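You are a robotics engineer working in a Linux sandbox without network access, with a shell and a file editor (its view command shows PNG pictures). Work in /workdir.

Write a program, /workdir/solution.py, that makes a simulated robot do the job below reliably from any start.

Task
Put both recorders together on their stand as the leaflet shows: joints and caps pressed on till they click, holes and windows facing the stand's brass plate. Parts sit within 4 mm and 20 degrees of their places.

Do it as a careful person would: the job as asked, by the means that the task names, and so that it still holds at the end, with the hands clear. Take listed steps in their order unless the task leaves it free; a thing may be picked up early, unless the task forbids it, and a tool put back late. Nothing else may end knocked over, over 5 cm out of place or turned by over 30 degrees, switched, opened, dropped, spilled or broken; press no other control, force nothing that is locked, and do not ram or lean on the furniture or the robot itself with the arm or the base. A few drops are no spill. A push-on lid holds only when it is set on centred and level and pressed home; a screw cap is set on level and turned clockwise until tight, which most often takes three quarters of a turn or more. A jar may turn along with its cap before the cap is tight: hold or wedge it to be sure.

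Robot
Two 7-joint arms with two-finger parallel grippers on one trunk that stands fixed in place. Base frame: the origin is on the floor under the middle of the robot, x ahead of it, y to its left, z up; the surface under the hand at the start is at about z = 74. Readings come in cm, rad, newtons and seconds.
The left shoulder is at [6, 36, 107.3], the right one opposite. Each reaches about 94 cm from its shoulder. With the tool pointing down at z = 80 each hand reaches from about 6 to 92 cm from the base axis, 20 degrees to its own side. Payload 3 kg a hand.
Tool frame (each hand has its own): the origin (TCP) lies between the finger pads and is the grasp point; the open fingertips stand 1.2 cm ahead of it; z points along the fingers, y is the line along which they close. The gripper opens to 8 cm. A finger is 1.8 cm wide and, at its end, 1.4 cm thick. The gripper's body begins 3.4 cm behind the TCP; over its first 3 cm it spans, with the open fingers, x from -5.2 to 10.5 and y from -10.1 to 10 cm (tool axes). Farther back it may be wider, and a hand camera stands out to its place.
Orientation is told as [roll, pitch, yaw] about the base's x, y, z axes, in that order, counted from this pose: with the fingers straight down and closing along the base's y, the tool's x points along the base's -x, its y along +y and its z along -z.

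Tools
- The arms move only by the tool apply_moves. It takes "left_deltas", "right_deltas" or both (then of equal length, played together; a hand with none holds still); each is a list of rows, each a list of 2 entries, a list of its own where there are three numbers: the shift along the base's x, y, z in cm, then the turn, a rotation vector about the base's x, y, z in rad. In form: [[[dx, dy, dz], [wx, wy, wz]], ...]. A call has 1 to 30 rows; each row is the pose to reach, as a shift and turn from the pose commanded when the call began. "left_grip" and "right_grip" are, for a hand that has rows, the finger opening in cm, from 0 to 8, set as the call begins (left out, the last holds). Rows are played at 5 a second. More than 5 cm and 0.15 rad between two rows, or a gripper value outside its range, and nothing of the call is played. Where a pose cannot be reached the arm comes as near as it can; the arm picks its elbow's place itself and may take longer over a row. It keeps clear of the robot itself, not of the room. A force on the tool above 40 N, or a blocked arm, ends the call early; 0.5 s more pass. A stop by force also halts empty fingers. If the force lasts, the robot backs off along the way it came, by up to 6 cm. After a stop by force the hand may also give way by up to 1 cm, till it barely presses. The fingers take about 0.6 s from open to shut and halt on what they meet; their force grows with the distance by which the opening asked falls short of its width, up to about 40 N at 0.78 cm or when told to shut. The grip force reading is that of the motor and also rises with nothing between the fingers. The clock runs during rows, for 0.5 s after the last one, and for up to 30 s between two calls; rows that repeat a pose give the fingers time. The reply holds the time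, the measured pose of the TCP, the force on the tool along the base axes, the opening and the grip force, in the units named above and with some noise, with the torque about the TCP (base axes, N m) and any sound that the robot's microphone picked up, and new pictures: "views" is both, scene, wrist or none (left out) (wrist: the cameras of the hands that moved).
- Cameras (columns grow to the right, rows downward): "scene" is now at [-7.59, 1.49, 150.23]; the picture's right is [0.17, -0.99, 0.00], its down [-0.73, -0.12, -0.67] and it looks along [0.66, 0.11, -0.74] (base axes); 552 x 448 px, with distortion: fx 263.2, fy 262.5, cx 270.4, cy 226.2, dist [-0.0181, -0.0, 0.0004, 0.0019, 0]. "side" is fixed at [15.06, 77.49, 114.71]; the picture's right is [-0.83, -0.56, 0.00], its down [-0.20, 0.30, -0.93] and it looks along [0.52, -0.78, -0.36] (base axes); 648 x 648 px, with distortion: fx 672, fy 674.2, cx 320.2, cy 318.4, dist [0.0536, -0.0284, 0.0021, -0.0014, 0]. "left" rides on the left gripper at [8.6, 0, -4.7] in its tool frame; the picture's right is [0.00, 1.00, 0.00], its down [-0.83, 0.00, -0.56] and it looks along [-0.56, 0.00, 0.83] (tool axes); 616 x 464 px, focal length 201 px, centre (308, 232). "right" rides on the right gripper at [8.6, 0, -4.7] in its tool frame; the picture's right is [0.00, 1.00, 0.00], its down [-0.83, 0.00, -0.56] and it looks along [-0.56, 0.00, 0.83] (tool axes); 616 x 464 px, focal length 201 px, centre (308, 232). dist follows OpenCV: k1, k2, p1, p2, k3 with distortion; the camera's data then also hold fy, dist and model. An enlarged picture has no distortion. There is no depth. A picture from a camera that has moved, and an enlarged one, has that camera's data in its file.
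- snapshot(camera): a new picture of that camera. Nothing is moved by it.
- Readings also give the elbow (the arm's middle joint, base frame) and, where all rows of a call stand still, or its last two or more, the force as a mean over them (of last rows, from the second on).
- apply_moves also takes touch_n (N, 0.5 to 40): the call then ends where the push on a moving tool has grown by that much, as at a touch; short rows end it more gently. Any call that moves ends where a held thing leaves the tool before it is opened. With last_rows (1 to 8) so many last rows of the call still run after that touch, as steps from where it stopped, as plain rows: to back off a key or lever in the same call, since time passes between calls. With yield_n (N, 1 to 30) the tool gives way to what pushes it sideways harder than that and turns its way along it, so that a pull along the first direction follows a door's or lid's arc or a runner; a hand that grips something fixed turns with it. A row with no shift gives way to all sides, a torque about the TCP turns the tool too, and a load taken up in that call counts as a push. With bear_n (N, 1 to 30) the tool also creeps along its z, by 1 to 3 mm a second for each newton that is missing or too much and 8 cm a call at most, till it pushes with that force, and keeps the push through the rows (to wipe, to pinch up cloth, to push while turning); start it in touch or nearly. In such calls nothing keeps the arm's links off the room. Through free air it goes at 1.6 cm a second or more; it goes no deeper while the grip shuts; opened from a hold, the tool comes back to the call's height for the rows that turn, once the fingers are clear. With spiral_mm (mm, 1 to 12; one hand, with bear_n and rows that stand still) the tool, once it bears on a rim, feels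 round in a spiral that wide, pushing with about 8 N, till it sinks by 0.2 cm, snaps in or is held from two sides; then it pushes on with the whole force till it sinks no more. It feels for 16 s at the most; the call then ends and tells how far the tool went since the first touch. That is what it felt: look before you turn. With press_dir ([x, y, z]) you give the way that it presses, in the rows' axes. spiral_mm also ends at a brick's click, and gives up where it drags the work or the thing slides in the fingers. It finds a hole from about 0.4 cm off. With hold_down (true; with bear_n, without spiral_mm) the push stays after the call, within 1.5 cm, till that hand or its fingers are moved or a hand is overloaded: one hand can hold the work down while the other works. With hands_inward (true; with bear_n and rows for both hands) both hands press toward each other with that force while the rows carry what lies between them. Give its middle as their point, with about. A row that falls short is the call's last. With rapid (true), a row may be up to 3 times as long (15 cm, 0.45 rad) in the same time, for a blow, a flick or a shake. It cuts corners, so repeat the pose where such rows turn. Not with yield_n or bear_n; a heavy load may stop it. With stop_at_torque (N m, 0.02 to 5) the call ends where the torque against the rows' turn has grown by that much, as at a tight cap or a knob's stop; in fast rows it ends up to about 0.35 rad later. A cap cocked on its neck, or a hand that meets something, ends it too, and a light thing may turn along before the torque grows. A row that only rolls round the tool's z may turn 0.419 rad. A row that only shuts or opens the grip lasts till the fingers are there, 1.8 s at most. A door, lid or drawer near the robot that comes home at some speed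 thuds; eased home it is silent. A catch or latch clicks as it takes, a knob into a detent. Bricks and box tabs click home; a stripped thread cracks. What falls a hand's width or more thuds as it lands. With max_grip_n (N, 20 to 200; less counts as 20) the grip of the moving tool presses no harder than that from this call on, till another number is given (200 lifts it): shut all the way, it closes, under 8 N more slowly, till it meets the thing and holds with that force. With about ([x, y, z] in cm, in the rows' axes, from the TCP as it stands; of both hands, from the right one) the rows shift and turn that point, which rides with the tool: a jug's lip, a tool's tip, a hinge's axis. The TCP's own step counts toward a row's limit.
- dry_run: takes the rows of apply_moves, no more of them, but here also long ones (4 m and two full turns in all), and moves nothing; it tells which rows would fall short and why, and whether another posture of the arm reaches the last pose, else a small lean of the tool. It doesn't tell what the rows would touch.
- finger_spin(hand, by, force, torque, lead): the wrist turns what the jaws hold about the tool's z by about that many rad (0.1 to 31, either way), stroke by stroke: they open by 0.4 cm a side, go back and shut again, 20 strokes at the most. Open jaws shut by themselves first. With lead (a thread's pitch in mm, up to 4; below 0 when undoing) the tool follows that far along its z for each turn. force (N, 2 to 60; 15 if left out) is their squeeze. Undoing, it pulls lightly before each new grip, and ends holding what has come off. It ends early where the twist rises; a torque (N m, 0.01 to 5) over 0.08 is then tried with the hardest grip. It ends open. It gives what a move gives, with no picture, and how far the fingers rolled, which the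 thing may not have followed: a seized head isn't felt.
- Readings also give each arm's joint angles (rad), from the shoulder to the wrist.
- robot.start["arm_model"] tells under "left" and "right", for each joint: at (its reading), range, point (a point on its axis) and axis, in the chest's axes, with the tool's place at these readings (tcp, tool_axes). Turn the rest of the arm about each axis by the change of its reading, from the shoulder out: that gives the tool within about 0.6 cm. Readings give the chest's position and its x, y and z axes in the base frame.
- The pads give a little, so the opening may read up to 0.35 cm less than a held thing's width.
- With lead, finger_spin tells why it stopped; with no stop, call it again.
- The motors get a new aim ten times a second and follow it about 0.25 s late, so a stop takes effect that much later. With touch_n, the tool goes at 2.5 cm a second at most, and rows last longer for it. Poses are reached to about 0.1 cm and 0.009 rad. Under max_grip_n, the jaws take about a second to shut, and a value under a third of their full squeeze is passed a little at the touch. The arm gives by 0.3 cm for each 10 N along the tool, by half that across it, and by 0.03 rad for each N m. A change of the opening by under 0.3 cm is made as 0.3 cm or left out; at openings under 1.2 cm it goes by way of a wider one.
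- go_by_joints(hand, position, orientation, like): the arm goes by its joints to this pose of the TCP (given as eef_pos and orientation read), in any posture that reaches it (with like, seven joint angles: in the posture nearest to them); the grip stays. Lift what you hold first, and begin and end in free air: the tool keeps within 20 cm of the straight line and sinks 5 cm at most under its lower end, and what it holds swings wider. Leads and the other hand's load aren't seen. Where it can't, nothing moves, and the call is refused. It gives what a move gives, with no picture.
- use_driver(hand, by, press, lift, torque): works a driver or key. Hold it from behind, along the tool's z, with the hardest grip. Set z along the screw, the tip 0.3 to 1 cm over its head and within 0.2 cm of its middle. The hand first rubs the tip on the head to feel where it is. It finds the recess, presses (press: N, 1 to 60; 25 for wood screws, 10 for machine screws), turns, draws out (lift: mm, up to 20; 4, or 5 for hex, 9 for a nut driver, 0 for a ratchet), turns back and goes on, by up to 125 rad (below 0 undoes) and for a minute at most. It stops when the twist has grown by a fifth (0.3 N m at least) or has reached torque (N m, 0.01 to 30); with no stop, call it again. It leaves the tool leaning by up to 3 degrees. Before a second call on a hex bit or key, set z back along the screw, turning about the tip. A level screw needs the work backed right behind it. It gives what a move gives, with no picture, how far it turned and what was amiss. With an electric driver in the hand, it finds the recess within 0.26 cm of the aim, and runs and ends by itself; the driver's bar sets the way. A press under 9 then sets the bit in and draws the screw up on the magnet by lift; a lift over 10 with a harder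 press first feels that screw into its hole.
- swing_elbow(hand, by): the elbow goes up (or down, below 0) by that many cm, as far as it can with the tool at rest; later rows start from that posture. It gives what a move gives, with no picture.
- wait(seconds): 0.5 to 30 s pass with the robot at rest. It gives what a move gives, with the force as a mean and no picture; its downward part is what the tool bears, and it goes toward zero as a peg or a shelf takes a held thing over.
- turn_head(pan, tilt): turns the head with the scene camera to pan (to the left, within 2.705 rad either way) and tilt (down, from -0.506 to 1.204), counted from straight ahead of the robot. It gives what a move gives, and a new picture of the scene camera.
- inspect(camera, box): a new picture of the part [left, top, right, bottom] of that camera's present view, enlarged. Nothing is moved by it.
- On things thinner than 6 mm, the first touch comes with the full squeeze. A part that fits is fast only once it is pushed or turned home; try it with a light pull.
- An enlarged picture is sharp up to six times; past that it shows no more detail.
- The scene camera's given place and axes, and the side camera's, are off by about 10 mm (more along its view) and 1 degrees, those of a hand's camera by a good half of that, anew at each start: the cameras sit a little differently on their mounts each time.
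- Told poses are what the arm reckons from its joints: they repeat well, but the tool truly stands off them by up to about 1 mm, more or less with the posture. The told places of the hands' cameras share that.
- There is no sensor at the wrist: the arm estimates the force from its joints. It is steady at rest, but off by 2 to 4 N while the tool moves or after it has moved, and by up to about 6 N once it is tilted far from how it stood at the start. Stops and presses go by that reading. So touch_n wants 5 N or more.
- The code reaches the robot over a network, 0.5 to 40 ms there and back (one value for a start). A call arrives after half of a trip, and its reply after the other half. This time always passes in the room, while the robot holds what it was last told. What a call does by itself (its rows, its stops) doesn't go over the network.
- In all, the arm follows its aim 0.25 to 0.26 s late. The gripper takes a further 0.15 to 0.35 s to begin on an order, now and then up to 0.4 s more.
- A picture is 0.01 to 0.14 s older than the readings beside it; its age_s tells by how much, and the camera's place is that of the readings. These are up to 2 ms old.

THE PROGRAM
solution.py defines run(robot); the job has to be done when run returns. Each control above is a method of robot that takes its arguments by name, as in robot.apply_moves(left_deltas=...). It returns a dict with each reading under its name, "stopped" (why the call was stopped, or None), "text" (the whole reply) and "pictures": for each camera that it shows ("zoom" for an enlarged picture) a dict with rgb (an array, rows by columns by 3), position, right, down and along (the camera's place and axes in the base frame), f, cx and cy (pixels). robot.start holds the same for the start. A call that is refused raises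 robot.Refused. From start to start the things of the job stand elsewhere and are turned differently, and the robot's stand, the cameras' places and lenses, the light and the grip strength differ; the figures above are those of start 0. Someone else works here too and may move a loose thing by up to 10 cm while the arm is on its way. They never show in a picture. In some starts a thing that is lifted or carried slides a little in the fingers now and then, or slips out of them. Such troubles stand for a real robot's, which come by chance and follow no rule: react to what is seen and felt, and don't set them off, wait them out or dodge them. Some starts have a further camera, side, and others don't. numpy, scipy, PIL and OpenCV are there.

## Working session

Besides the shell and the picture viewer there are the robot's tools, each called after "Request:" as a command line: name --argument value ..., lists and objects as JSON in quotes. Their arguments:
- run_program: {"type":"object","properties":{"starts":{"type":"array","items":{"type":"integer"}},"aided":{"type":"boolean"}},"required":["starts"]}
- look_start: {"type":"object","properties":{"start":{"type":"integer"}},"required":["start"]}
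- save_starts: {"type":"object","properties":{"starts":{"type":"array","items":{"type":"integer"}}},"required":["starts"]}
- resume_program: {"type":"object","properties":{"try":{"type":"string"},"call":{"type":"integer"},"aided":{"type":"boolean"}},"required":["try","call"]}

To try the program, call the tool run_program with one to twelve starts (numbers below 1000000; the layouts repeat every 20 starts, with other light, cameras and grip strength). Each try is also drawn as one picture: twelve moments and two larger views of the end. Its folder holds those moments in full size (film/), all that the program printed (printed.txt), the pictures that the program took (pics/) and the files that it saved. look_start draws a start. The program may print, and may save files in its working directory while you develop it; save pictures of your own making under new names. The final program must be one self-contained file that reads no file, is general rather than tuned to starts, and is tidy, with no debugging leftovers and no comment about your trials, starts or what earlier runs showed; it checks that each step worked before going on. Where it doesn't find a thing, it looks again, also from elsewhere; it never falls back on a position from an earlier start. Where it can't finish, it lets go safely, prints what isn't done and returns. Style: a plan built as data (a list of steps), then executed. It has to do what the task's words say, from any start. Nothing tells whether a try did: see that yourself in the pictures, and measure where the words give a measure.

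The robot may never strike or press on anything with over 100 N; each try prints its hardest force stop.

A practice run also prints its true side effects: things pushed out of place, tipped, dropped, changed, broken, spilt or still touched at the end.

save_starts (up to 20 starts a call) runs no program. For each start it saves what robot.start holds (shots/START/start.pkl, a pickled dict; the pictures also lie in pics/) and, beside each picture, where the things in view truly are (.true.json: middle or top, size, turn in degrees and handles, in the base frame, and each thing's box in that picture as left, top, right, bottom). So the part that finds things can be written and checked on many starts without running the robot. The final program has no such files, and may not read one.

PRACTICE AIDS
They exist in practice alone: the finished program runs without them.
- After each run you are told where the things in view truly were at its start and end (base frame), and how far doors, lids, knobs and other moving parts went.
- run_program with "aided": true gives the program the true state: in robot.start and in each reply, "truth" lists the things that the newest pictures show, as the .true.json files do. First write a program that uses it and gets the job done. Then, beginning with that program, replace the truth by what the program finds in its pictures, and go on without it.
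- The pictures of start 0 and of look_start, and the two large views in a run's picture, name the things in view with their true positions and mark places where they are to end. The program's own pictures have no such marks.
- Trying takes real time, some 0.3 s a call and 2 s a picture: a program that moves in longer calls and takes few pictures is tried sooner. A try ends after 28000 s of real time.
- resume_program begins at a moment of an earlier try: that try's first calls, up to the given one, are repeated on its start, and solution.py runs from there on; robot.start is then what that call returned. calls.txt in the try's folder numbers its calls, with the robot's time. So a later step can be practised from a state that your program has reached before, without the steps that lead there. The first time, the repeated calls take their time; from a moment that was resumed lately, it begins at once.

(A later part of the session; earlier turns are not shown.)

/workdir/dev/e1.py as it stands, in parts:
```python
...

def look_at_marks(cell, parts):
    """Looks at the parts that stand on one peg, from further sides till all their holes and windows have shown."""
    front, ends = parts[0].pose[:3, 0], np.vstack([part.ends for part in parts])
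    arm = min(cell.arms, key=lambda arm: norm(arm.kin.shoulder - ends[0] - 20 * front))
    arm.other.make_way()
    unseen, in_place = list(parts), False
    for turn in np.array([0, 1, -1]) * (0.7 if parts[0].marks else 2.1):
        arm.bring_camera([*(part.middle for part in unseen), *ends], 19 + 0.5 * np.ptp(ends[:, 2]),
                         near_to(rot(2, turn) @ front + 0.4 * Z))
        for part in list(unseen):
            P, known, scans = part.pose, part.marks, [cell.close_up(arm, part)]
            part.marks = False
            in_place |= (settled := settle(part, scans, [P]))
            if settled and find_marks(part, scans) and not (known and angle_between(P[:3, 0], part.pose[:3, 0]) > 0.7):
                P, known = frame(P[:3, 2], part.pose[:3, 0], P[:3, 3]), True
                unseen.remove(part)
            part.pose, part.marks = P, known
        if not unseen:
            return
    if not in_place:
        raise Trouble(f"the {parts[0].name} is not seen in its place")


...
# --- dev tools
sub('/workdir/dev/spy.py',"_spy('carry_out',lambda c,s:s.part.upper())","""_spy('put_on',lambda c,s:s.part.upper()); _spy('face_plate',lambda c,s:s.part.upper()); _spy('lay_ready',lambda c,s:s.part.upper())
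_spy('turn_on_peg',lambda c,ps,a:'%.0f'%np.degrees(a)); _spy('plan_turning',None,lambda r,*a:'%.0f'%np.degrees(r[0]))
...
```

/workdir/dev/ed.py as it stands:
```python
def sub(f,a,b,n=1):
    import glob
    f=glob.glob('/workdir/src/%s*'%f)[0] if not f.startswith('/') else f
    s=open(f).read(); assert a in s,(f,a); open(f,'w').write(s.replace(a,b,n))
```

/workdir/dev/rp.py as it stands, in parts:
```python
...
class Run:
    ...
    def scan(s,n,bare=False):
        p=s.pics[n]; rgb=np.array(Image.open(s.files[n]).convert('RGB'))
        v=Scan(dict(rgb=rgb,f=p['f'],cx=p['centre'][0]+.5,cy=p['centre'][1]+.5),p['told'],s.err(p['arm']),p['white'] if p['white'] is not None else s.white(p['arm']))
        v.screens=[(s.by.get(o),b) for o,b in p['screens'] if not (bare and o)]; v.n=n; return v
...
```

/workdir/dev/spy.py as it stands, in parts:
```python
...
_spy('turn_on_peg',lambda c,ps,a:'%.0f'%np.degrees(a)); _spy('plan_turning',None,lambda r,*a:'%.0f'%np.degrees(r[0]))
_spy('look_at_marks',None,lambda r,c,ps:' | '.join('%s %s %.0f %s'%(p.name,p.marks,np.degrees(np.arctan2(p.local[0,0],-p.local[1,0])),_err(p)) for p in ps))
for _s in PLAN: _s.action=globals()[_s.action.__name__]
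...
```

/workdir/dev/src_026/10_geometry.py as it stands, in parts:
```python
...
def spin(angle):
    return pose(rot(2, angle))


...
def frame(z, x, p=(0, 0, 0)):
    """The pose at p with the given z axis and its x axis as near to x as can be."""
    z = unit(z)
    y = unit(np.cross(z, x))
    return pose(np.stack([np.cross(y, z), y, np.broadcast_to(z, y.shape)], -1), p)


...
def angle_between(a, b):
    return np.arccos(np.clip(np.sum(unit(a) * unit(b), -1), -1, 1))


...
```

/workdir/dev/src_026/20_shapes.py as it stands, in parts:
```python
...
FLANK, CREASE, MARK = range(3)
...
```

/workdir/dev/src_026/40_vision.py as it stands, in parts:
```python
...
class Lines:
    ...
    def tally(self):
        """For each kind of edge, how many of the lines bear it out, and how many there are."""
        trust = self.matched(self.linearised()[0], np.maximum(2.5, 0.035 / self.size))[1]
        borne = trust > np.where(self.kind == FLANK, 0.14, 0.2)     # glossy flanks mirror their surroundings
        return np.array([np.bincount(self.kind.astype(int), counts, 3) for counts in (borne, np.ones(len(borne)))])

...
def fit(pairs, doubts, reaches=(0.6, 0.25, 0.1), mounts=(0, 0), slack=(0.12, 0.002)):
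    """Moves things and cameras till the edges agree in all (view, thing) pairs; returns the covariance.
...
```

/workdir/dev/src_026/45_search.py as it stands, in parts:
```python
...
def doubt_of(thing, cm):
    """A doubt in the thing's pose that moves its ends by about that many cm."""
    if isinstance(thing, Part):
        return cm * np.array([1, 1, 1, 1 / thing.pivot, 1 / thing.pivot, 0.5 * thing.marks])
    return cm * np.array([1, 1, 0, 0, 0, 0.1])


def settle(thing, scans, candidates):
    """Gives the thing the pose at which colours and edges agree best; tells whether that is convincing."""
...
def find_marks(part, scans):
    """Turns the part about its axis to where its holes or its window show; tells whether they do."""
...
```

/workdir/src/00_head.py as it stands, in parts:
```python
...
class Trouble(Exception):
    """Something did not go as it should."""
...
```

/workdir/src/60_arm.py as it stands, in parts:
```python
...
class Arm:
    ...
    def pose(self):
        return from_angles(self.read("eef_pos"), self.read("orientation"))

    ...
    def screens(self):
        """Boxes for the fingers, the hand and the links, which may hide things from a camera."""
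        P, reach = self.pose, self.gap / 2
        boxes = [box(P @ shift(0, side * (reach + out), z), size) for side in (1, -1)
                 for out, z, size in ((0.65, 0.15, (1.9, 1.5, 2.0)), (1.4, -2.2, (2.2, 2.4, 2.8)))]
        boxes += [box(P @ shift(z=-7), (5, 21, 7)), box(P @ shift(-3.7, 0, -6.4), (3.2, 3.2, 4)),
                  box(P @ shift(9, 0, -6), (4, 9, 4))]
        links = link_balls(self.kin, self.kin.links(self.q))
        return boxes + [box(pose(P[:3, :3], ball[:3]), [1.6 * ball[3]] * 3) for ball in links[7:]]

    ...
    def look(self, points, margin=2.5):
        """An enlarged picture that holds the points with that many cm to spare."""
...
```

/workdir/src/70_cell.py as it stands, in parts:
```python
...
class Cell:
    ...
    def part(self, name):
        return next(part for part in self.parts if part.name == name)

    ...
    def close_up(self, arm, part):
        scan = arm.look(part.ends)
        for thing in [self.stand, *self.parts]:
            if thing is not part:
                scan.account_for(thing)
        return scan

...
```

```bash
cd /workdir/dev; cp -r ../src src_028; cat > /tmp/e.py <<'EOF'
from ed import sub
sub('80','''def look_at_marks(cell, parts):
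    """Looks at the parts that stand on one peg, from further sides till all their holes and windows have shown."""
''','''def fit_marks(part, scan):
    """Tries the part's holes or window at several turns toward the camera; tells whether the part shows
    where it is held to be, and the way that they face if they show too."""
    P, known, tried = part.pose, part.marks, []
    for turn in np.linspace(-0.9, 0.9, 9):
        part.pose, part.marks = frame(P[:3, 2], scan.pose[:3, 3] - P[:3, 3], P[:3, 3]) @ spin(turn), True
        fit([(scan, part)], {part: doubt_of(part, 0.15)}, (0.4, 0.2, 0.1))
        tried.append((part.tally[:, MARK] @ [1, -0.7], part.support, part.pose[:3, 0]))
    part.pose, part.marks = P, known
    score, support, way = max(tried, key=lambda entry: entry[0])
    plausible = score > 2.5 and support > 0.6 and not (known and angle_between(P[:3, 0], way) > 0.7)
    return max(entry[1] for entry in tried) > 0.6, way if plausible else None


def look_at_marks(cell, parts):
    """Looks at the parts that stand on one peg, from further sides till all their holes and windows have shown;
    returns those on which they did."""
''')
sub('80','''            P, known, scans = part.pose, part.marks, [cell.close_up(arm, part)]
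            part.marks = False
            in_place |= (settled := settle(part, scans, [P]))
            if settled and find_marks(part, scans) and not (known and angle_between(P[:3, 0], part.pose[:3, 0]) > 0.7):
                P, known = frame(P[:3, 2], part.pose[:3, 0], P[:3, 3]), True
                unseen.remove(part)
            part.pose, part.marks = P, known
        if not unseen:
            return
    if not in_place:
        raise Trouble(f"the {parts[0].name} is not seen in its place")
''','''            shows, way = fit_marks(part, arm.look(part.ends))
            in_place |= shows
            if way is not None:
                part.pose, part.marks = frame(part.pose[:3, 2], way, part.pose[:3, 3]), True
                unseen.remove(part)
        if not unseen:
            break
    if not in_place:
        raise Trouble(f"the {parts[0].name} is not seen in its place")
    return [part for part in parts if part not in unseen]
''')
sub('80','''            look_at_marks(cell, parts)
            wanted = [np.arctan2(-part.local[0, 0], -part.local[1, 0]) for part in parts if part.marks]
''','''            known = look_at_marks(cell, parts) or [part for part in parts if part.marks]
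            wanted = [np.arctan2(-part.local[0, 0], -part.local[1, 0]) for part in known]
''')
sub('60','[1.6 * ball[3]] * 3','[1.8 * ball[3]] * 3')
sub('/workdir/dev/spy.py','''lambda r,c,ps:' | '.join('%s %s %.0f %s'%(p.name,p.marks,''','''lambda r,c,ps:' | '.join('%s %s %.0f %s'%(p.name,'SEEN' if p in r else p.marks,''')
EOF
PYTHONPATH=. python /tmp/e.py; grep -n close_up ../src/*; cat ../src/75_grasps.py; cat ../src/30_room.py
```

```text
../src/70_cell.py:174:    def close_up(self, arm, part):
../src/70_cell.py:193:            scans.append(self.close_up(arm, part))
# ---------------------------------------------------------------- choosing grasps

BACK = np.array([7, 4.5, 3, 2, 1.2, 0.6])       # distances at which the way to a grasp is checked
STANDOFF = BACK[0]
TILTS = np.radians([-90, -60, -45, -30, -15, 0, 15, 30, 45, 60, 90])
SHALLOWS = (0.22, 0.48, 0.78)   # how far the fingers may stop short of the part's axis
TURNS = spin(np.arange(24) * np.pi / 12)
WRIST_BALLS = np.array([(0, 0, -17, 6), (0, 0, -23, 8)])
EASY = 6.0      # placings that cost less are not weighed against a change of hands
STROKE = 2.0    # the most that a hand turns a part on its peg in one go
TURNING = 4 * (np.arange(len(TURNS)) > 0) + angle_between(TURNS[:, :3, 0], X)  # the costs of doing each turn there


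def ways_through(P, come, go):
    """For each tool pose, the poses on a straight way to it from one direction and on from it in another."""
    come, go = (np.broadcast_to(way, P[:, :3, 3].shape)[:, None] for way in (come, go))
    return moved(P[:, None], np.concatenate([BACK[:, None] * come, 0 * come, BACK[::-1, None] * go], 1))


def cheapest(cell, options, ratings, what):
    """From each arm's costs and postures for the options: the best arm, option and posture."""
    if not any(np.isfinite(costs).any() for costs, _ in ratings):
        raise Trouble(f"the fingers cannot get at {what}")
    costs, starts = zip(*ratings)
    a, k = divmod(np.argmin(costs), len(options))
    return cell.arms[a], options[k], starts[a][k]


def all_round(part, grasps, offset=0.0):
    """The grasps turned about the part's axis by steps, beginning at that offset from its uppermost side."""
    uppermost = spin(np.arctan2(part.pose[2, 1], part.pose[2, 0]) + offset)
    return ((uppermost @ TURNS)[:, None] @ np.array(grasps)).reshape(-1, 4, 4)


def grasps_of(part, offsets=(0.0, 0.0)):
    """Tool poses in the part's frame at which it can be held, all round its axis, and a cost for each."""
    grasps, costs = [], []
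    for site, tilt, flip, shallow in product(part.sites, TILTS + offsets[0], (1, -1), (0, *SHALLOWS)):
        ahead = -np.array([np.cos(tilt), 0, np.sin(tilt)])
        grasp = frame(ahead, flip * np.cross(Y, ahead), site * Z)
        contact = 0.1 * np.sum(2 * part.radius_at(site + np.linspace(-0.8, 0.8, 17)) > part.width_at(grasp) - 0.1)
        grasp = grasp @ shift(z=-shallow)
        spare = clearance(carried(grasp, HAND_BALLS), [], part.balls())
        if spare > 0.3 and not (shallow and abs(tilt) > 1.1):
            grasps.append(grasp)
            costs.append(1.7 - contact + 3 * shallow + 5 * shallow ** 2 + max(0, 1.2 - spare) + 0.08 * abs(site - part.pivot)
                         + 0.4 * abs(np.sin(2 * tilt)))
    return all_round(part, grasps, offsets[1]), np.tile(costs, len(TURNS))


def rate_picking(arm, part, grasps):
    P = part.pose @ grasps
    solids = arm.cell.solids(part)
    costs, starts = arm.rate(ways_through(P, -P[:, :3, 2], Z), part.opening(grasps[0]), solids)
    free = np.flatnonzero(np.isfinite(costs))
    shut = np.reshape([carried(P[k], finger_balls(part.width_at(grasps[k]))) for k in free], (-1, 2 * len(FINGER_BALLS), 4))
    spare = clearance(shut, solids)
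    costs[free] += np.where(spare > 0.05, 12 * np.maximum(0, 0.35 - spare), np.inf)
    for miss in part.misses:
        costs += 6 * np.exp(-norm(P[:, :3, 3] - miss[:3, 3], axis=1) ** 2 - (3 * angle_between(P[:, :3, 2], miss[:3, 2])) ** 2)
    return costs + 4 * abs(P[:, 2, 1]), starts


def rate_placing(arm, part, goal, grasps):
    """Costs of setting the part on its goal with each grasp, and the postures above it; to reach round
    from the far side is dear, as it shuts out the other hand's camera."""
    P = goal @ grasps
    costs, starts = arm.rate(ways_through(P, Z, -P[:, :3, 2]), part.opening(), arm.cell.solids(part))
    fingers = carried(grasps, finger_balls(part.opening()))
    costs[(fingers[..., 2] - np.minimum(fingers[..., 3], 0.9)).min(1) < 0.15] = np.inf
    return costs + 8 * np.maximum(0, P[:, 1, 2] * arm.side) ** 2, starts


def plan_placing(arm, goal, extras=(0,)):
    """The cheapest way to set the held part on as it is held, in one of the turns for which there are extra costs:
    (cost, the part's pose, the posture above it)."""
    costs, starts = rate_placing(arm, arm.held, goal, TURNS[:len(extras)] @ inv(arm.held.local))
    best = np.argmin(costs := costs + extras)
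    return costs[best], goal @ TURNS[best], starts[best]


def plan_handover(giver, part, given, grasps, costs):
    """The cheapest way for the other hand to take the part with one of the grasps:
    (cost, that grasp, the giver's posture, the taker's posture before it), or None."""
    cell, taker = giver.cell, giver.other
    hand = np.vstack([hand_balls(part.opening(), 0.5), finger_balls(part.opening() - 1.2), WRIST_BALLS])
    swept = np.array([shift(z=-back) for back in (0, 1, 2.5, STANDOFF)])
    in_the_way = carried(given @ swept, hand).reshape(-1, 4)
    usable = np.flatnonzero(np.isfinite(costs))
    spare = clearance(carried(grasps[usable], hand), [], in_the_way[:len(hand)])
    costs = (costs[usable] + 2 * np.maximum(0, 2.5 - spare) + 2 * grasps[usable, :3, 2] @ given[:3, 2])[spare > 0.35]
    usable = usable[spare > 0.35]
    plans = []
    for k in np.argsort(costs)[:60:3]:
        taken = grasps[usable[k]]
        if clearance(carried(taken @ swept, hand), [], in_the_way).min() < 0.3:
            continue
        spots = cell.middle * X + [-14, 0, TABLE + 20] + cell.rng.uniform(-1, 1, (300, 3)) * [6, 8, 7]
        H = pose(Rotation.random(300, cell.rng).as_matrix(), spots) @ shift(z=-(given[2, 3] + taken[2, 3]) / 2)
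        H = H[((H @ taken - H @ given)[:, 1, 2] * giver.side > 0.3)
              & (clearance(carried(H, part.balls()), cell.solids(part)) > 3)]
        giving, give_at = giver.rate(ways_through(H @ given, 0 * Z, -(H @ given)[:, :3, 2]), part.opening(), cell.solids(part), 2.5)
        taking, take_at = taker.rate(ways_through(H @ taken, -(H @ taken)[:, :3, 2], 0 * Z), part.opening(), cell.solids(part), 2.5)
        for n in np.argsort(giving + taking)[:8]:
            if np.isfinite(giving[n] + taking[n]):
                postures = {giver: give_at[n], taker: taker.kin.follow(take_at[n], H[n] @ taken)[0][0]}
                if all(Space(arm.kin, hand, [], arm.other.balls(postures[arm.other], hand_balls(4))).of_links(q) > 2
                       for arm, q in postures.items()):
                    plans.append((costs[k] + giving[n] + taking[n], taken, give_at[n], take_at[n]))
                    break
        if len(plans) == 3:
            break
    return min(plans, key=lambda plan: plan[0], default=None)


def placing_costs(arm, part, goal, grasps, wanted, any_turn):
    """The costs of placing with the wanted ones of all the grasps, if need be in the turn that suits best."""
    wanted, costs = wanted.reshape(len(TURNS), -1), np.full(len(grasps), np.inf)
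    rated = np.flatnonzero(wanted.any(0) & (np.arange(len(TURNS)) % 2 == 0)[:, None] if any_turn else wanted)
    costs[rated] = rate_placing(arm, part, goal, grasps[rated])[0]
    return np.tile(costs.reshape(wanted.shape).min(0), len(TURNS)) if any_turn else costs


def taking_costs(arm, part, goal, grasps, flaws, turn_matters):
    return flaws + placing_costs(arm, part, goal, grasps, flaws < 2.5, not turn_matters)


def plan_turning(cell, part, angle):
    """For a part on its peg: how much of the angle one stroke can do, the arm, the grasp and the posture before it."""
    grasps, flaws = grasps_of(part)
    centred = norm(grasps[:, :2, 3], axis=1) < 0.01
    grasps, flaws, backs = grasps[centred], flaws[centred], pose(p=np.outer(-BACK, Z))
    for stroke in angle / (abs(angle) // STROKE + np.arange(1, 4)):
        P = part.pose @ spin(np.linspace(0, stroke, 13)) @ grasps[:, None]
        ways = np.concatenate([P[:, :1] @ backs, P, P[:, -1:] @ backs[::-1]], 1)
        ratings = [arm.rate(ways, part.opening(), cell.solids(part), 0.3) for arm in cell.arms]
        if min(costs.min() for costs, _ in ratings) < 2 * EASY:
            break
    return stroke, *cheapest(cell, grasps, [(costs + flaws, starts) for costs, starts in ratings], f"the {part.name}")


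def plan_picking_by_ends(cell, part):
    """For a short part that is hemmed in, and has to be laid somewhere else first."""
    grasps = all_round(part, [frame(-X, flip * Y, part.pivot * Z) @ shift(z=-shallow)
                              for flip in (1, -1) for shallow in SHALLOWS])
    return cheapest(cell, grasps, [rate_picking(arm, part, grasps) for arm in cell.arms if not part.cradled],
                    f"the {part.name}")


def shut_in(cell, part, earlier):
    """Whether the earlier steps will leave the hands only a few ways to the part, and fewer than now."""
    def ways():
        return sum(np.isfinite(rate_picking(arm, part, grasps_of(part)[0])[0]).sum() for arm in cell.arms)

    now, poses = ways(), [each.pose for each in cell.parts]
    for step in earlier:
        cell.part(step.part).pose = cell.site(step)[1]
    later = ways()
    for each, P in zip(cell.parts, poses):
        each.pose = P
    return later < min(now, 5)


def plan_picking(cell, part, goal=None, loose_fit=False):
    """The arm, the grasp and the posture before it with which the part gets to its goal most easily."""
    for offsets in [(0, 0), *cell.rng.uniform(-0.13, 0.13, (6, 2))]:
        grasps, flaws = grasps_of(part, offsets)
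        picking, starts = zip(*(rate_picking(arm, part, grasps) for arm in cell.arms))
        picking = np.array(picking) + flaws
        if np.isfinite(picking).any():
            break
    else:
        return plan_picking_by_ends(cell, part)
    if goal is None:
        return cheapest(cell, grasps, list(zip(picking, starts)), f"the {part.name}")
    options = [(picking.min() + 100, picking.argmin())]

    def weigh_placing(any_turn, extra):
        placing = np.array([placing_costs(arm, part, goal, grasps, costs < picking.min() + 8, any_turn)
                            for arm, costs in zip(cell.arms, picking)])
        total = picking + placing + 4 * (placing > EASY) + extra
        options.append((total.min(), total.argmin()))

    weigh_placing(not part.marks, 0)
    if loose_fit and part.marks and min(options)[0] > picking.min() + EASY:
        weigh_placing(True, TURNING.max())
    if min(options)[0] > picking.min() + (3 if loose_fit else 1) * EASY:
        taking = [taking_costs(arm.other, part, goal, grasps, flaws, part.keyed and not loose_fit) for arm in cell.arms]
        tried, enough = [], len(options) + 2
        for flat in np.argsort(picking.ravel())[:np.isfinite(picking).sum()]:
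            a, g = divmod(flat, len(grasps))
            if len(tried) < 6 and len(options) < enough and all(a != b or abs(grasps[g] - grasps[h]).max() > 0.7 for b, h in tried):
                tried.append((a, g))
                if plan := plan_handover(cell.arms[a], part, grasps[g], grasps, taking[a]):
                    options.append((picking[a, g] + plan[0] + 3, flat))
    a, g = divmod(min(options)[1], len(grasps))
    return cell.arms[a], grasps[g], starts[a][g]


def plan_setting_down(arm):
    """A free place on the table for the held part: (the tool's pose there, the posture above it)."""
    cell, part, count = arm.cell, arm.held, 1500
    spots = cell.middle + cell.rng.uniform(-1, 1, (count, 3)) * [16, 36, 0] - 6 * X
    toward_hand = np.arctan2(*-inv(part.local)[1::-1, 2])
    rests = np.array([frame(X, Z, (-part.pivot, 0, part.radius)) @ spin(-toward_hand), pose()])
    upright = cell.rng.random(count) < 0.3
    H = pose(rot(2, cell.rng.uniform(0, 2 * np.pi, count)), spots) @ rests[upright.astype(int)]
    free = clearance(carried(H, part.balls()), cell.solids()[1:]) > 3.5
    P = H[free] @ inv(part.local)
    costs, starts = arm.rate(ways_through(P, Z, -P[:, :3, 2]), part.opening(inv(part.local)), cell.solids(), 0.02)
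    costs += upright[free] * (part.length - 8) + 0.3 * np.maximum(0, 24 - norm(spots[free] - cell.stand.middle, axis=1))
    if not np.isfinite(costs).any():
        raise Trouble(f"there is no place to set the {part.name} down")
    return P[costs.argmin()], starts[costs.argmin()]


# ---------------------------------------------------------------- obstacles and paths

def grid(xs, ys, zs, radius):
    return [(x, y, z, radius) for x in xs for y in ys for z in zs]


# Balls (x, y, z, radius) that cover the links, each in the frame of its link.
LINK_BALLS = [
    np.array([(0, 0, 10, 7), (0, 0, 19, 6.5), (4, 0, 26, 6.5), (8.2, 5, 31.6, 6.7), (8.2, -5, 31.6, 6.7)]),
    np.array([(0, 0, -29, 6.5), (0, 0, -23, 6.3), (0, 3.5, -18, 5.6), (0, 7, -13, 4.8), (0, 8.5, -7, 5),
              (0, 8, 0, 5.8), (0, 3.5, 0, 5.8)]),
    np.array([(0, -1, 0, 5.4), (-4.4, 0, 0, 5.4), (-8.8, 0, -4.5, 5), (-8.8, 0, 0, 5), (-8.8, 0, 4, 4.8)])]
HAND_BALLS = np.array(
    grid([0], np.linspace(-8.3, 8.3, 11), [-5.2], 2.0)
    + grid([-1.2, 1.2], np.linspace(-8.3, 8.3, 8), [-5.6, -8.6], 2.1)
    + grid([-1.6, 1.6], [-1.6, 1.6], [-12.3], 2.9) + grid([0], [-7, 7], [-12.5], 3.0)
    + grid([-4.2], [-0.6, 0.6], [-5.5, -7.4], 1.6) + [(9.0, 0, -5.4, 2.7), (6.2, 0, -7.6, 1.7), (4, 0, -9, 1.7)])
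FINGER_BALLS = np.array(grid([-0.62, 0, 0.62], [0.3, 1.1], [-0.5, 0.2, 0.87], 0.3)
                        + [(0, 1.3, -1.6, 1.0), (0, 1.6, -2.7, 1.25)])
JOINT_SWEEP = np.array([70, 70, 50, 50, 25, 28, 12.0])   # how far a radian of each joint may carry the hand
SKIN = 4.0


def carried(P, balls):
    """The balls as they stand when their frame is at the poses P."""
    centres = apply(P, balls[:, :3])
    return np.concatenate([centres, np.broadcast_to(balls[:, 3:], centres.shape[:-1] + (1,))], -1)


def finger_balls(gap):
    one = FINGER_BALLS + [0, gap / 2, 0, 0]
    return np.vstack([one, one * [1, -1, 1, 1]])


def hand_balls(gap, padding=0.0):
    return np.vstack([finger_balls(gap), HAND_BALLS + [0, 0, 0, padding]])


def link_balls(kin, links):
    return np.concatenate([carried(P, balls * [1, kin.sense, 1, 1]) for P, balls in zip(links, LINK_BALLS)], -2)


def box(P, size):
    """An obstacle: a box about the origin of P."""
    return P, np.array(size, float) / 2, False


def drum(P, radius, low, high):
    """An obstacle: a cylinder on the z axis of P."""
    return P @ shift(z=(low + high) / 2), np.array([radius, radius, (high - low) / 2]), True


def clearance(balls, solids, others=None):
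    """For each set of balls, the least distance (up to SKIN) to the solids and the other balls."""
    flat = balls.reshape(-1, 4)
    least = np.full(len(flat), SKIN)
    lows, highs = (flat[:, :3] - flat[:, 3:] - SKIN).T.copy(), (flat[:, :3] + flat[:, 3:] + SKIN).T.copy()

    def within(low, high):
        near = np.flatnonzero(lows[2] < high[2])
        for k in (1, 0, 2):
            near = near[(lows[k, near] < high[k]) & (highs[k, near] > low[k])]
        return near

    for P, half, is_round in solids:
        span = abs(P[:3, :3]) @ half
        near = within(P[:3, 3] - span, P[:3, 3] + span)
        if len(near):
            local = abs((flat[near, :3] - P[:3, 3]) @ P[:3, :3])
            if is_round:
                local[:, :2] = np.hypot(local[:, 0], local[:, 1])[:, None] * [1, 0]
            d = local - half
            distance = norm(np.maximum(d, 0), axis=1) + np.minimum(d.max(1), 0)
            least[near] = np.minimum(least[near], distance - flat[near, 3])
    if others is not None:
        near = within((others[:, :3] - others[:, 3:]).min(0), (others[:, :3] + others[:, 3:]).max(0))
        for part in np.array_split(near, len(near) // 20000 + 1):
            if len(part):
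                distance = (cdist(flat[part, :3], others[:, :3]) - others[:, 3]).min(1)
                least[part] = np.minimum(least[part], distance - flat[part, 3])
    return least.reshape(balls.shape[:-1]).min(-1)


class Space:
    """What one arm, with its hand and load (balls in the tool frame), has to keep clear of."""

    def __init__(self, kin, load, solids, others):
        self.kin, self.load, self.solids, self.others = kin, load, solids, others
        self.post = [drum(pose(p=kin.shoulder), 11, -40, 7)]

    def at_tool(self, P):
        return clearance(carried(P, self.load), self.solids, self.others)

    def of_links(self, q):
        """Clearance of the links, which count as 1 cm thicker, and of the hand from its own arm."""
        links = self.kin.links(q)
        arm = link_balls(self.kin, links)
        hand = carried(links[3], self.load[::3])
        own = norm(hand[..., None, :3] - arm[..., None, :10, :3], axis=-1) - hand[..., None, 3] - arm[..., None, :10, 3]
        return np.minimum.reduce([clearance(arm, self.solids, self.others) - 1.0, own.min((-1, -2)),
                                  clearance(np.concatenate([hand, arm[..., 9:, :]], -2), self.post)])

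    def at(self, q):
        return np.minimum(self.at_tool(self.kin.tool(q)), self.of_links(q))

    def path(self, start, goal, zone, rng, margin=2.0):
        """Postures to pass on a free way from start to goal, or None: trees grow from both till they meet.
        The tool stays between the two corners of the zone, as far as the ends allow."""
        kin, ends = self.kin, np.array([start, goal])
        end_room, tips = self.at(ends), kin.tool(ends)[:, :3, 3]
        low, high = np.minimum(zone[0], tips.min(0) - 4), np.maximum(zone[1], tips.max(0) + 4)

        def free(a, b, count=None):
            q = np.linspace(a, b, count or int(np.max(abs(b - a) @ JOINT_SWEEP, initial=0) / 2) + 3)
            away, tip = abs(q[..., None, :] - ends) @ JOINT_SWEEP, kin.tool(q)[..., :3, 3]
            clear = self.at(q) >= np.minimum(margin, (end_room - 0.25 + 0.05 * away).min(-1))
            return (clear & ((tip > low) & (tip < high)).all(-1)).all(0)

        def joined(a, b):
            return free(a, b, 12) and free(a, b)

        def branch(tree, k):
            return [] if k < 0 else [tree[k, :7], *branch(tree, int(tree[k, 7]))]

        if joined(start, goal):
            return [goal]
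        trees, scale = [np.r_[q, -1][None] for q in ends], np.sqrt(JOINT_SWEEP)     # rows: posture, parent
        for turn in range(120):
            tree, other = trees[turn % 2], trees[1 - turn % 2]
            if turn < 2:
                P = kin.tool(tree[0, :7])
                lifts = np.array([7 * Z, 16 * Z, -8 * P[:3, 2], 10 * Z - 12 * P[:3, 2], 8 * Z - 15 * X])
                near, new = np.zeros(5, int), kin.follow(tree[[0] * 5, :7], moved(P, lifts))[0]
            else:
                t = rng.random((20, 1))
                aims = start * t + goal * (1 - t) + rng.normal(0, 0.8, (20, 7)) - [0, 0.4, 0, 0, 0, 0, 0]
                near = cdist(aims * scale, tree[:, :7] * scale).argmin(1)
                way = aims - tree[near, :7]
                new = tree[near, :7] + way * rng.uniform(10, 70, (20, 1)) / (abs(way) @ JOINT_SWEEP)[:, None]
            good = (kin.room(new) > 0.06) & free(tree[near, :7], new, 4)
            if good.any():
                good[good] = free(tree[near[good], :7], new[good])
            tree = trees[turn % 2] = np.vstack([tree, np.c_[new, near][good]])
            apart = cdist(new[good] * scale, other[:, :7] * scale)
            for k in np.argsort(apart.min(1))[:4]:
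                if joined(new[good][k], other[apart[k].argmin(), :7]):
                    way = branch(tree, len(tree) - good.sum() + k)[::-1] + branch(other, apart[k].argmin())
                    way, stops = way[::-1 if turn % 2 else 1], [0]
                    while (here := stops[-1]) < len(way) - 1:
                        stops.append(next(n for n in range(len(way) - 1, here, -1)
                                          if n == here + 1 or joined(way[here], way[n])))
                    return [way[n] for n in stops[1:]]
        return None
```

```bash
cd /workdir; awk 'length>120{print FILENAME":"FNR": "length}' src/*.py; python -m pyflakes --version; cat src/10_geometry.py src/20_shapes.py; sed -n 90,132p src/40_vision.py
```

```text
src/35_things.py:85: 121
src/40_vision.py:35: 124
src/40_vision.py:72: 123
src/40_vision.py:80: 121
src/40_vision.py:113: 128
src/45_search.py:117: 127
src/60_arm.py:117: 123
src/60_arm.py:221: 126
src/70_cell.py:3: 121
src/70_cell.py:75: 121
src/75_grasps.py:46: 125
src/75_grasps.py:56: 124
src/75_grasps.py:60: 127
src/75_grasps.py:102: 132
src/75_grasps.py:103: 132
src/75_grasps.py:192: 132
src/80_skills.py:119: 128
src/80_skills.py:156: 128
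src/80_skills.py:345: 126
# ---------------------------------------------------------------- geometry (cm, rad)

X, Y, Z = np.eye(3)
TOOL_DOWN = np.diag([-1.0, 1.0, -1.0])


def unit(v):
    v = np.asarray(v, float)
    return v / (np.linalg.norm(v, axis=-1, keepdims=True) + 1e-12)


def wrap(angle):
    return (angle + np.pi) % (2 * np.pi) - np.pi


def rot(axis, angle):
    """Rotation matrices about the x (0), y (1) or z (2) axis."""
    angle = np.asarray(angle, float)
    m = np.zeros(angle.shape + (3, 3))
    i, j = (axis + 1) % 3, (axis + 2) % 3
    m[..., axis, axis] = 1
    m[..., i, i] = m[..., j, j] = np.cos(angle)
    m[..., j, i] = np.sin(angle)
    m[..., i, j] = -m[..., j, i]
    return m


def pose(R=np.eye(3), p=(0, 0, 0)):
    R, p = np.asarray(R, float), np.asarray(p, float)
    m = np.zeros(np.broadcast_shapes(R.shape[:-2], p.shape[:-1]) + (4, 4))
    m[..., :3, :3], m[..., :3, 3], m[..., 3, 3] = R, p, 1
    return m


def shift(x=0.0, y=0.0, z=0.0):
    return pose(p=(x, y, z))


def spin(angle):
    return pose(rot(2, angle))


def twist(v):
    """The pose for a shift v[:3] and a rotation vector v[3:]."""
    return pose(cv2.Rodrigues(np.array(v[3:6], float))[0], v[:3])


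def moved(P, by):
    return pose(P[..., :3, :3], P[..., :3, 3] + by)


def frame(z, x, p=(0, 0, 0)):
    """The pose at p with the given z axis and its x axis as near to x as can be."""
    z = unit(z)
    y = unit(np.cross(z, x))
    return pose(np.stack([np.cross(y, z), y, np.broadcast_to(z, y.shape)], -1), p)


def apply(P, points):
    return np.asarray(points, float) @ np.swapaxes(P[..., :3, :3], -1, -2) + P[..., None, :3, 3]


def at(P, point):
    return P[..., :3, :3] @ np.asarray(point, float) + P[..., :3, 3]


def rotvec(R):
    return Rotation.from_matrix(R).as_rotvec()


def from_angles(position, angles):
    return pose(rot(2, angles[2]) @ rot(1, angles[1]) @ rot(0, angles[0]) @ TOOL_DOWN, position)


def to_angles(P):
    m = P[:3, :3] @ TOOL_DOWN
    yaw, pitch = np.arctan2(m[1, 0], m[0, 0]), np.arctan2(-m[2, 0], np.hypot(m[0, 0], m[1, 0]))
    rest = rot(1, -pitch) @ rot(2, -yaw) @ m
    return [float(np.arctan2(rest[2, 1], rest[1, 1])), float(pitch), float(yaw)]


def between(A, B, t):
    """Poses on the straight way from A to B."""
    t = np.asarray(t, float)[..., None]
    turn = Rotation.from_rotvec(t * rotvec(B[:3, :3] @ A[:3, :3].T)).as_matrix()
    return pose(turn @ A[:3, :3], A[:3, 3] + t * (B[:3, 3] - A[:3, 3]))


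def angle_between(a, b):
    return np.arccos(np.clip(np.sum(unit(a) * unit(b), -1), -1, 1))


def cheapest_each(groups, costs, count=1):
    """The indices of the count lowest costs in each group."""
    order = np.lexsort((costs, groups))
    return order[np.arange(len(order)) - np.searchsorted(groups[order], groups[order]) < count]


# ---------------------------------------------------------------- arm kinematics

class Kinematics:
    """One arm: joints about z and y in turn, with the lengths taken from the arm model."""

    def __init__(self, model, chest):
        points = np.array(model["point"] + [model["tcp"]], float)
        axes = unit(model["axis"])
        for j, reading in enumerate(model["at"]):
            back = Rotation.from_rotvec(-reading * axes[j]).as_matrix()
            points[j + 1:] = (points[j + 1:] - points[j]) @ back.T + points[j]
            axes[j + 1:] = axes[j + 1:] @ back.T
        self.sense = np.sign(axes[0, 2])
        self.shoulder = points[0] + chest
        self.upper, self.fore, self.hand = ((points[b] - points[a]) * [1, 0, 1]
                                            for a, b in ((0, 3), (3, 4), (4, 7)))
        self.low, self.high = np.array(model["range"]).T

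    def links(self, q):
        """Poses of the upper arm, the forearm, the wrist and the tool."""
        q, s = np.asarray(q, float), self.sense
        upper = rot(2, s * q[..., 0]) @ rot(1, q[..., 1]) @ rot(2, s * q[..., 2])
        elbow = upper @ rot(1, q[..., 3])
        fore = elbow @ rot(2, s * q[..., 4])
        wrist = fore @ rot(1, q[..., 5])
        centre = self.shoulder + upper @ self.upper + elbow @ self.fore
        return (pose(upper, self.shoulder), pose(fore, centre), pose(wrist, centre),
                pose(wrist @ rot(2, s * q[..., 6]), centre + wrist @ self.hand))

    def tool(self, q):
        return self.links(q)[3]

    def room(self, q):
        """How far the postures are from the joints' stops and from the stretched elbow."""
        return np.minimum(np.minimum(q - self.low, self.high - q).min(-1), q[..., 3] - 0.45)

    def postures(self, P, steps=40, last=None):
        """All postures that reach the poses P, by steps of the last joint: (pose index, angles)."""
        P, s = P.reshape(-1, 4, 4), self.sense
        if last is None:
            last = np.linspace(self.low[6], self.high[6], steps + 2)[1:-1]
        index, q7 = np.repeat(np.arange(len(P)), len(last)), np.tile(last, len(P))
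        wrist = P[index, :3, :3] @ rot(2, -s * q7)
        d = np.einsum("nji,nj->ni", wrist, self.shoulder - P[index, :3, 3] + wrist @ self.hand)
        a, b = norm(self.upper), norm(self.fore)
        cosine = ((d * d).sum(1) - a * a - b * b) / (2 * a * b)
        q4 = (np.arccos(np.clip(cosine, -1, 1)) + np.arctan2(self.upper[0], self.upper[2])
              - np.arctan2(self.fore[0], self.fore[2]))
        v = -(rot(1, -q4) @ self.upper) - self.fore
        ratio = v[:, 2] / np.hypot(d[:, 0], d[:, 2])
        ok = (abs(cosine) < 1) & (abs(ratio) < 1)
        index, q7, wrist, d, q4, v, ratio = (w[ok] for w in (index, q7, wrist, d, q4, v, ratio))
        found = []
        for bend in (1, -1):
            q6 = wrap(bend * np.arccos(ratio) - np.arctan2(d[:, 0], d[:, 2]) - 1.3) + 1.3
            u = np.einsum("nij,nj->ni", rot(1, q6), d)
            q5 = wrap(np.arctan2(0, v[:, 0]) - np.arctan2(u[:, 1], u[:, 0]))
            R = wrist @ rot(1, -q6) @ rot(2, -q5) @ rot(1, -q4)
            for m in (1, -1):
                found.append(np.c_[s * np.arctan2(m * R[:, 1, 2], m * R[:, 0, 2]),
                                   m * np.arccos(np.clip(R[:, 2, 2], -1, 1)),
                                   s * np.arctan2(m * R[:, 2, 1], -m * R[:, 2, 0]), q4, s * q5, q6, q7])
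        q = np.vstack(found)
        ok = self.room(q) > 0
        return np.tile(index, 4)[ok], q[ok]

    def follow(self, q, P):
        """The postures near q that reach the poses P, and whether they do."""
        q = np.array(q, float).reshape(-1, 7)
        P = np.broadcast_to(P, (len(q), 4, 4))
        for _ in range(8):
            upper, fore, wrist, tool = self.links(q)
            error = np.c_[(P[:, :3, 3] - tool[:, :3, 3]) / 30,
                          rotvec(P[:, :3, :3] @ tool[:, :3, :3].swapaxes(1, 2))]
            if abs(error).max(initial=0) < 1e-4:
                break
            s = self.sense
            axes = np.stack([np.broadcast_to(s * Z, (len(q), 3)), rot(2, s * q[:, 0])[:, :, 1],
                             s * upper[:, :3, 2], upper[:, :3, 1], s * fore[:, :3, 2],
                             fore[:, :3, 1], s * tool[:, :3, 2]], 1)
            pivots = np.stack([upper[:, :3, 3]] * 3 + [at(upper, self.upper)]
                              + [wrist[:, :3, 3]] * 2 + [tool[:, :3, 3]], 1)
            J = np.concatenate([np.cross(axes, tool[:, None, :3, 3] - pivots) / 30, axes], 2)
            step = (J @ np.linalg.solve(J.swapaxes(1, 2) @ J + 1e-4 * np.eye(6), error[..., None]))[..., 0]
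            q += step / np.maximum(1, abs(step).max(1, keepdims=True) / 0.4)
        return q, abs(error).max(1) < 3e-3


# ---------------------------------------------------------------- shapes of the things

BROWN, CREAM, BLACK, CORK, BRASS, SLATE, WOOD, PALE, HOLLOW = range(9)
FLANK, CREASE, MARK = range(3)


class Shape:
    """A thing's looks in its own frame: cones, creases between two faces, and surface samples."""

    def __init__(self):
        self.lathes, self.cones = [], []
        self.creases = np.zeros((0, 19))   # point, tangent, normals, way into the first face, colours, weight, mark
        self.samples = np.zeros((0, 7))    # point, normal, colour
        self.marks = np.zeros((0, 7))      # the samples that tell how the thing is turned about its axis

    @staticmethod
    def _rows(*columns):
        n = max(len(c) for c in columns if np.ndim(c) == 2)
        return np.hstack([np.broadcast_to(np.atleast_1d(c), (n, np.shape(np.atleast_1d(c))[-1])) for c in columns])

    def crease(self, points, tangent, normal_a, normal_b, into_a, colour_a, colour_b, weight=1.0, mark=False):
        rows = self._rows(points, tangent, normal_a, normal_b, into_a, colour_a, colour_b, weight, mark)
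        self.creases = np.vstack([self.creases, rows])

    def line(self, a, b, normal_a, normal_b, into_a, colour_a, colour_b, count, **more):
        points = np.linspace(a, b, 2 * count + 1)[1::2]
        self.crease(points, unit(np.subtract(b, a)), normal_a, normal_b, into_a, colour_a, colour_b, **more)

    def sample(self, points, normal, colour, mark=False):
        rows = self._rows(points, normal, colour)
        if mark:
            self.marks = np.vstack([self.marks, rows])
        else:
            self.samples = np.vstack([self.samples, rows])

    def lathe(self, profile, origin=(0, 0, 0)):
        """A turned solid; profile rows are (z, radius, colour of the band up to the next row)."""
        profile, origin = np.array(profile, float), np.array(origin, float)
        self.lathes.append((profile, origin))
        way = unit(np.diff(profile[:, :2], axis=0))

        def ring(count, offset=0.0):
            angle = (np.arange(count) + offset) * 2 * np.pi / count
            return np.c_[np.cos(angle), np.sin(angle), np.zeros(count)]

        for i, (dz, dr) in enumerate(way):
            (z0, r0, colour), (z1, r1, _) = profile[i], profile[i + 1]
            length = np.hypot(z1 - z0, r1 - r0)
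            if dz > 0.3:
                for t in (np.arange(count := int(length / 0.3) + 1) + 0.5) / count:
                    self.cones.append((*origin, z0 + t * (z1 - z0), r0 + t * (r1 - r0), dz, dr, colour))
            for k, t in enumerate((np.arange(count := round(length / 0.7)) + 0.5) / max(count, 1)):
                out = ring(12 if dz > 0.3 else 5, k / 2)
                self.sample(origin + out * (r0 + t * (r1 - r0)) + Z * (z0 + t * (z1 - z0)), out * dz - Z * dr, colour)
            if i and r0 > 0:
                out, (ez, er), before = ring(24, 0.5), way[i - 1], profile[i - 1, 2]
                if before != colour or ez * dr - er * dz < -0.1:
                    self.crease(origin + out * r0 + Z * z0, np.cross(Z, out), out * dz - Z * dr, out * ez - Z * er,
                                out * dr + Z * dz, colour, before)

    def hole(self, z, height, rings):
        """A finger hole on the +x side: rings are (radius, colour inside, colour outside)."""
        out = np.c_[np.zeros(8), np.cos(angle := np.arange(8) * np.pi / 4), np.sin(angle)]
        centre = np.array([height, 0, z])
        for radius, inside, outside in rings:
            self.crease(centre + radius * out, np.cross(X, out), X, X, -out, inside, outside, mark=True)
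        self.sample(centre + 0.4 * rings[0][0] * out[::2], X, rings[0][1], mark=True)
        self.sample(centre + (rings[0][0] + 0.07) * out, X, rings[0][2], mark=True)

    def patch(self, centre, u, v, inside, outside, mark=False):
        """A flat rectangle with the half sides u and v; it faces along u x v."""
        centre, u, v = (np.array(w, float) for w in (centre, u, v))
        normal = unit(np.cross(u, v))
        for a, b in ((u, v), (-u, v), (v, u), (-v, u)):
            self.line(centre + a - b, centre + a + b, normal, normal, -unit(a), inside, outside,
                      int(norm(b) / 0.2) + 1, mark=mark)
        self.sample([centre + a * u + b * v for a in (-0.7, 0, 0.7) for b in np.linspace(-0.8, 0.8, 5)],
                    normal, inside, mark)

    def slab(self, half_x, half_y, low, top, bevel, colour, side_colour):
        """A flat block with bevelled upper edges."""
        for a, b in ((X * half_x, Y * half_y), (-X * half_x, Y * half_y), (Y * half_y, X * half_x),
                     (-Y * half_y, X * half_x)):
            out = unit(a)
            rims = [(a - bevel * out + top * Z, Z, unit(out + Z) if bevel else out, -out, colour, side_colour)]
            if bevel:
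                rims += [(a + (top - bevel) * Z, out, unit(out + Z), -Z, colour, colour),
                         (a + low * Z, out, -Z, Z, colour, colour)]
            for middle, *faces in rims:
                self.line(middle - 0.85 * b, middle + 0.85 * b, *faces, 20, weight=0.5)
            for inset in (0.3, 0.7, 0.95):
                self.sample(np.linspace(a - b, a + b, 9) * inset + top * Z, Z, colour)
            self.sample(np.linspace(a - b, a + b, 9) + 1.5 * out, Z, PALE)

    def hidden(self, points, eye):
        """Which of the points the turned solids hide from the eye."""
        steps = np.array([0.08, 0.16, 0.3, 0.5, 0.75, 1.0, 1.4, 1.9, 2.5, 3.3, 4.5, 6, 8])
        way = points[:, None] + steps[:, None] * unit(eye - points)[:, None]
        blocked = np.zeros(len(points), bool)
        for profile, origin in self.lathes:
            local = way - origin
            z = profile[:, 0] + np.arange(len(profile)) * 1e-6
            radius = np.interp(local[..., 2], z, profile[:, 1], left=0, right=0)
            blocked |= (np.hypot(local[..., 0], local[..., 1]) < radius - 0.025).any(1)
        return blocked

    def edges(self, eye, marks=True):
        """The edges as the eye sees them: points, tangents, ways to the known side, its colour, weights, kinds."""
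        c = self.creases
        to_eye = unit(eye - c[:, :3])
        face_a, face_b = (c[:, 6:9] * to_eye).sum(1), (c[:, 9:12] * to_eye).sum(1)
        facing = np.maximum(face_a, face_b)
        convex = (c[:, 12:15] * c[:, 9:12]).sum(1) < -0.05
        outline = convex & (face_a * face_b < 0) & (facing > 0.06)
        border = (np.minimum(face_a, face_b) > np.where(c[:, 18] > 0, 0.4, 0.12)) & (c[:, 15] != c[:, 16])
        use_b = ((face_a < 0) | (c[:, 15] == HOLLOW))[:, None]
        into_b = np.cross(c[:, 9:12], np.cross(c[:, 12:15], c[:, 6:9])) * -1
        rows = [np.c_[c[:, :6], np.where(use_b, into_b, c[:, 12:15]), np.where(use_b, c[:, 16:17], c[:, 15:16]),
                      c[:, 17] * (outline | border) * (marks | (c[:, 18] == 0)), np.where(c[:, 18], MARK, CREASE)]]
        if self.cones:
            k = np.array(self.cones)
            e, (z, r, dz, dr, colour) = eye - k[:, :3], k[:, 3:].T
            cosine = (dz * r + dr * (e[:, 2] - z)) / (dz * np.hypot(e[:, 0], e[:, 1]) + 1e-9)
            for side in (1, -1):
                angle = np.arctan2(e[:, 1], e[:, 0]) + side * np.arccos(np.clip(cosine, -1, 1))
                out = np.c_[np.cos(angle), np.sin(angle), np.zeros(len(k))]
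                rows.append(np.c_[k[:, :3] + out * r[:, None] + Z * z[:, None], out * dr[:, None] + Z * dz[:, None],
                                  Z * dr[:, None] - out * dz[:, None], colour, abs(cosine) < 0.9,
                                  np.full(len(k), FLANK)])
        rows = np.vstack(rows)
        rows[:, 10] *= ~self.hidden(rows[:, :3], eye)
        return rows


        s = self.strength
        peak = np.pad((s[:, 1:-1] >= s[:, :-2]) & (s[:, 1:-1] > s[:, 2:]), ((0, 0), (1, 1)))
        self.evidence = peak * s ** 2 / (s ** 2 + 0.07 ** 2) * (0.25 + 0.75 * np.exp(-mismatch / 2))
        below, above = np.roll(s, 1, 1), np.roll(s, -1, 1)
        self.place = self.STEPS + peak * np.clip((above - below) / (2 * (2 * s - above - below) + 1e-9), -0.5, 0.5)

    def palette(self, to_camera, eye):
        """The thing's colours as this picture shows them."""
        samples = self.thing.shape.samples
        uv = self.view.pixels(apply(to_camera, samples[:, :3]))
        good = self.view.inside(uv) & ((unit(eye - samples[:, :3]) * samples[:, 3:6]).sum(1) > 0.4)
        good[good] = ~self.view.screened(apply(self.thing.pose, samples[good, :3]), self.thing)
        palette = np.full((HOLLOW + 1, 3), np.nan)
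        for colour in np.unique(samples[good, 6]).astype(int):
            palette[colour] = np.median(signature(self.view.colours(uv[good & (samples[:, 6] == colour)])), 0)
        return palette

    def linearised(self):
        """Where the edges now lie along the lines (in steps), and how that changes with thing and camera."""
        view = self.view
        to_camera = inv(view.pose) @ self.thing.pose
        local = apply(to_camera, self.points)
        place = ((view.pixels(local) - self.start) * self.normal).sum(1) / self.step
        g = np.c_[self.normal, -(self.normal * local[:, :2]).sum(1) / local[:, 2]] * (view.f / local[:, 2] / self.step)[:, None]
        own = g @ to_camera[:3, :3]
        turn = np.cross(self.points - self.thing.pivot * Z, own)
        if isinstance(self.thing, Part):
            turn[self.kind != MARK, 2] = 0
        return place, np.c_[own, turn], -np.c_[g, np.cross(local, g)]

    def matched(self, place, width):
        """For each line, the offset to the edge that most likely belongs to it, and the trust in it."""
        offset = self.place - place[:, None]
        likely = self.evidence * np.exp(-0.5 * (offset / width[:, None]) ** 2)
        best = likely.argmax(1)[:, None]
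        return np.take_along_axis(offset, best, 1)[:, 0], np.take_along_axis(likely, best, 1)[:, 0]

    def tally(self):
        """For each kind of edge, how many of the lines bear it out, and how many there are."""
        trust = self.matched(self.linearised()[0], np.maximum(2.5, 0.035 / self.size))[1]
        borne = trust > np.where(self.kind == FLANK, 0.14, 0.2)     # glossy flanks mirror their surroundings
        return np.array([np.bincount(self.kind.astype(int), counts, 3) for counts in (borne, np.ones(len(borne)))])
python3.13: No module named pyflakes
```

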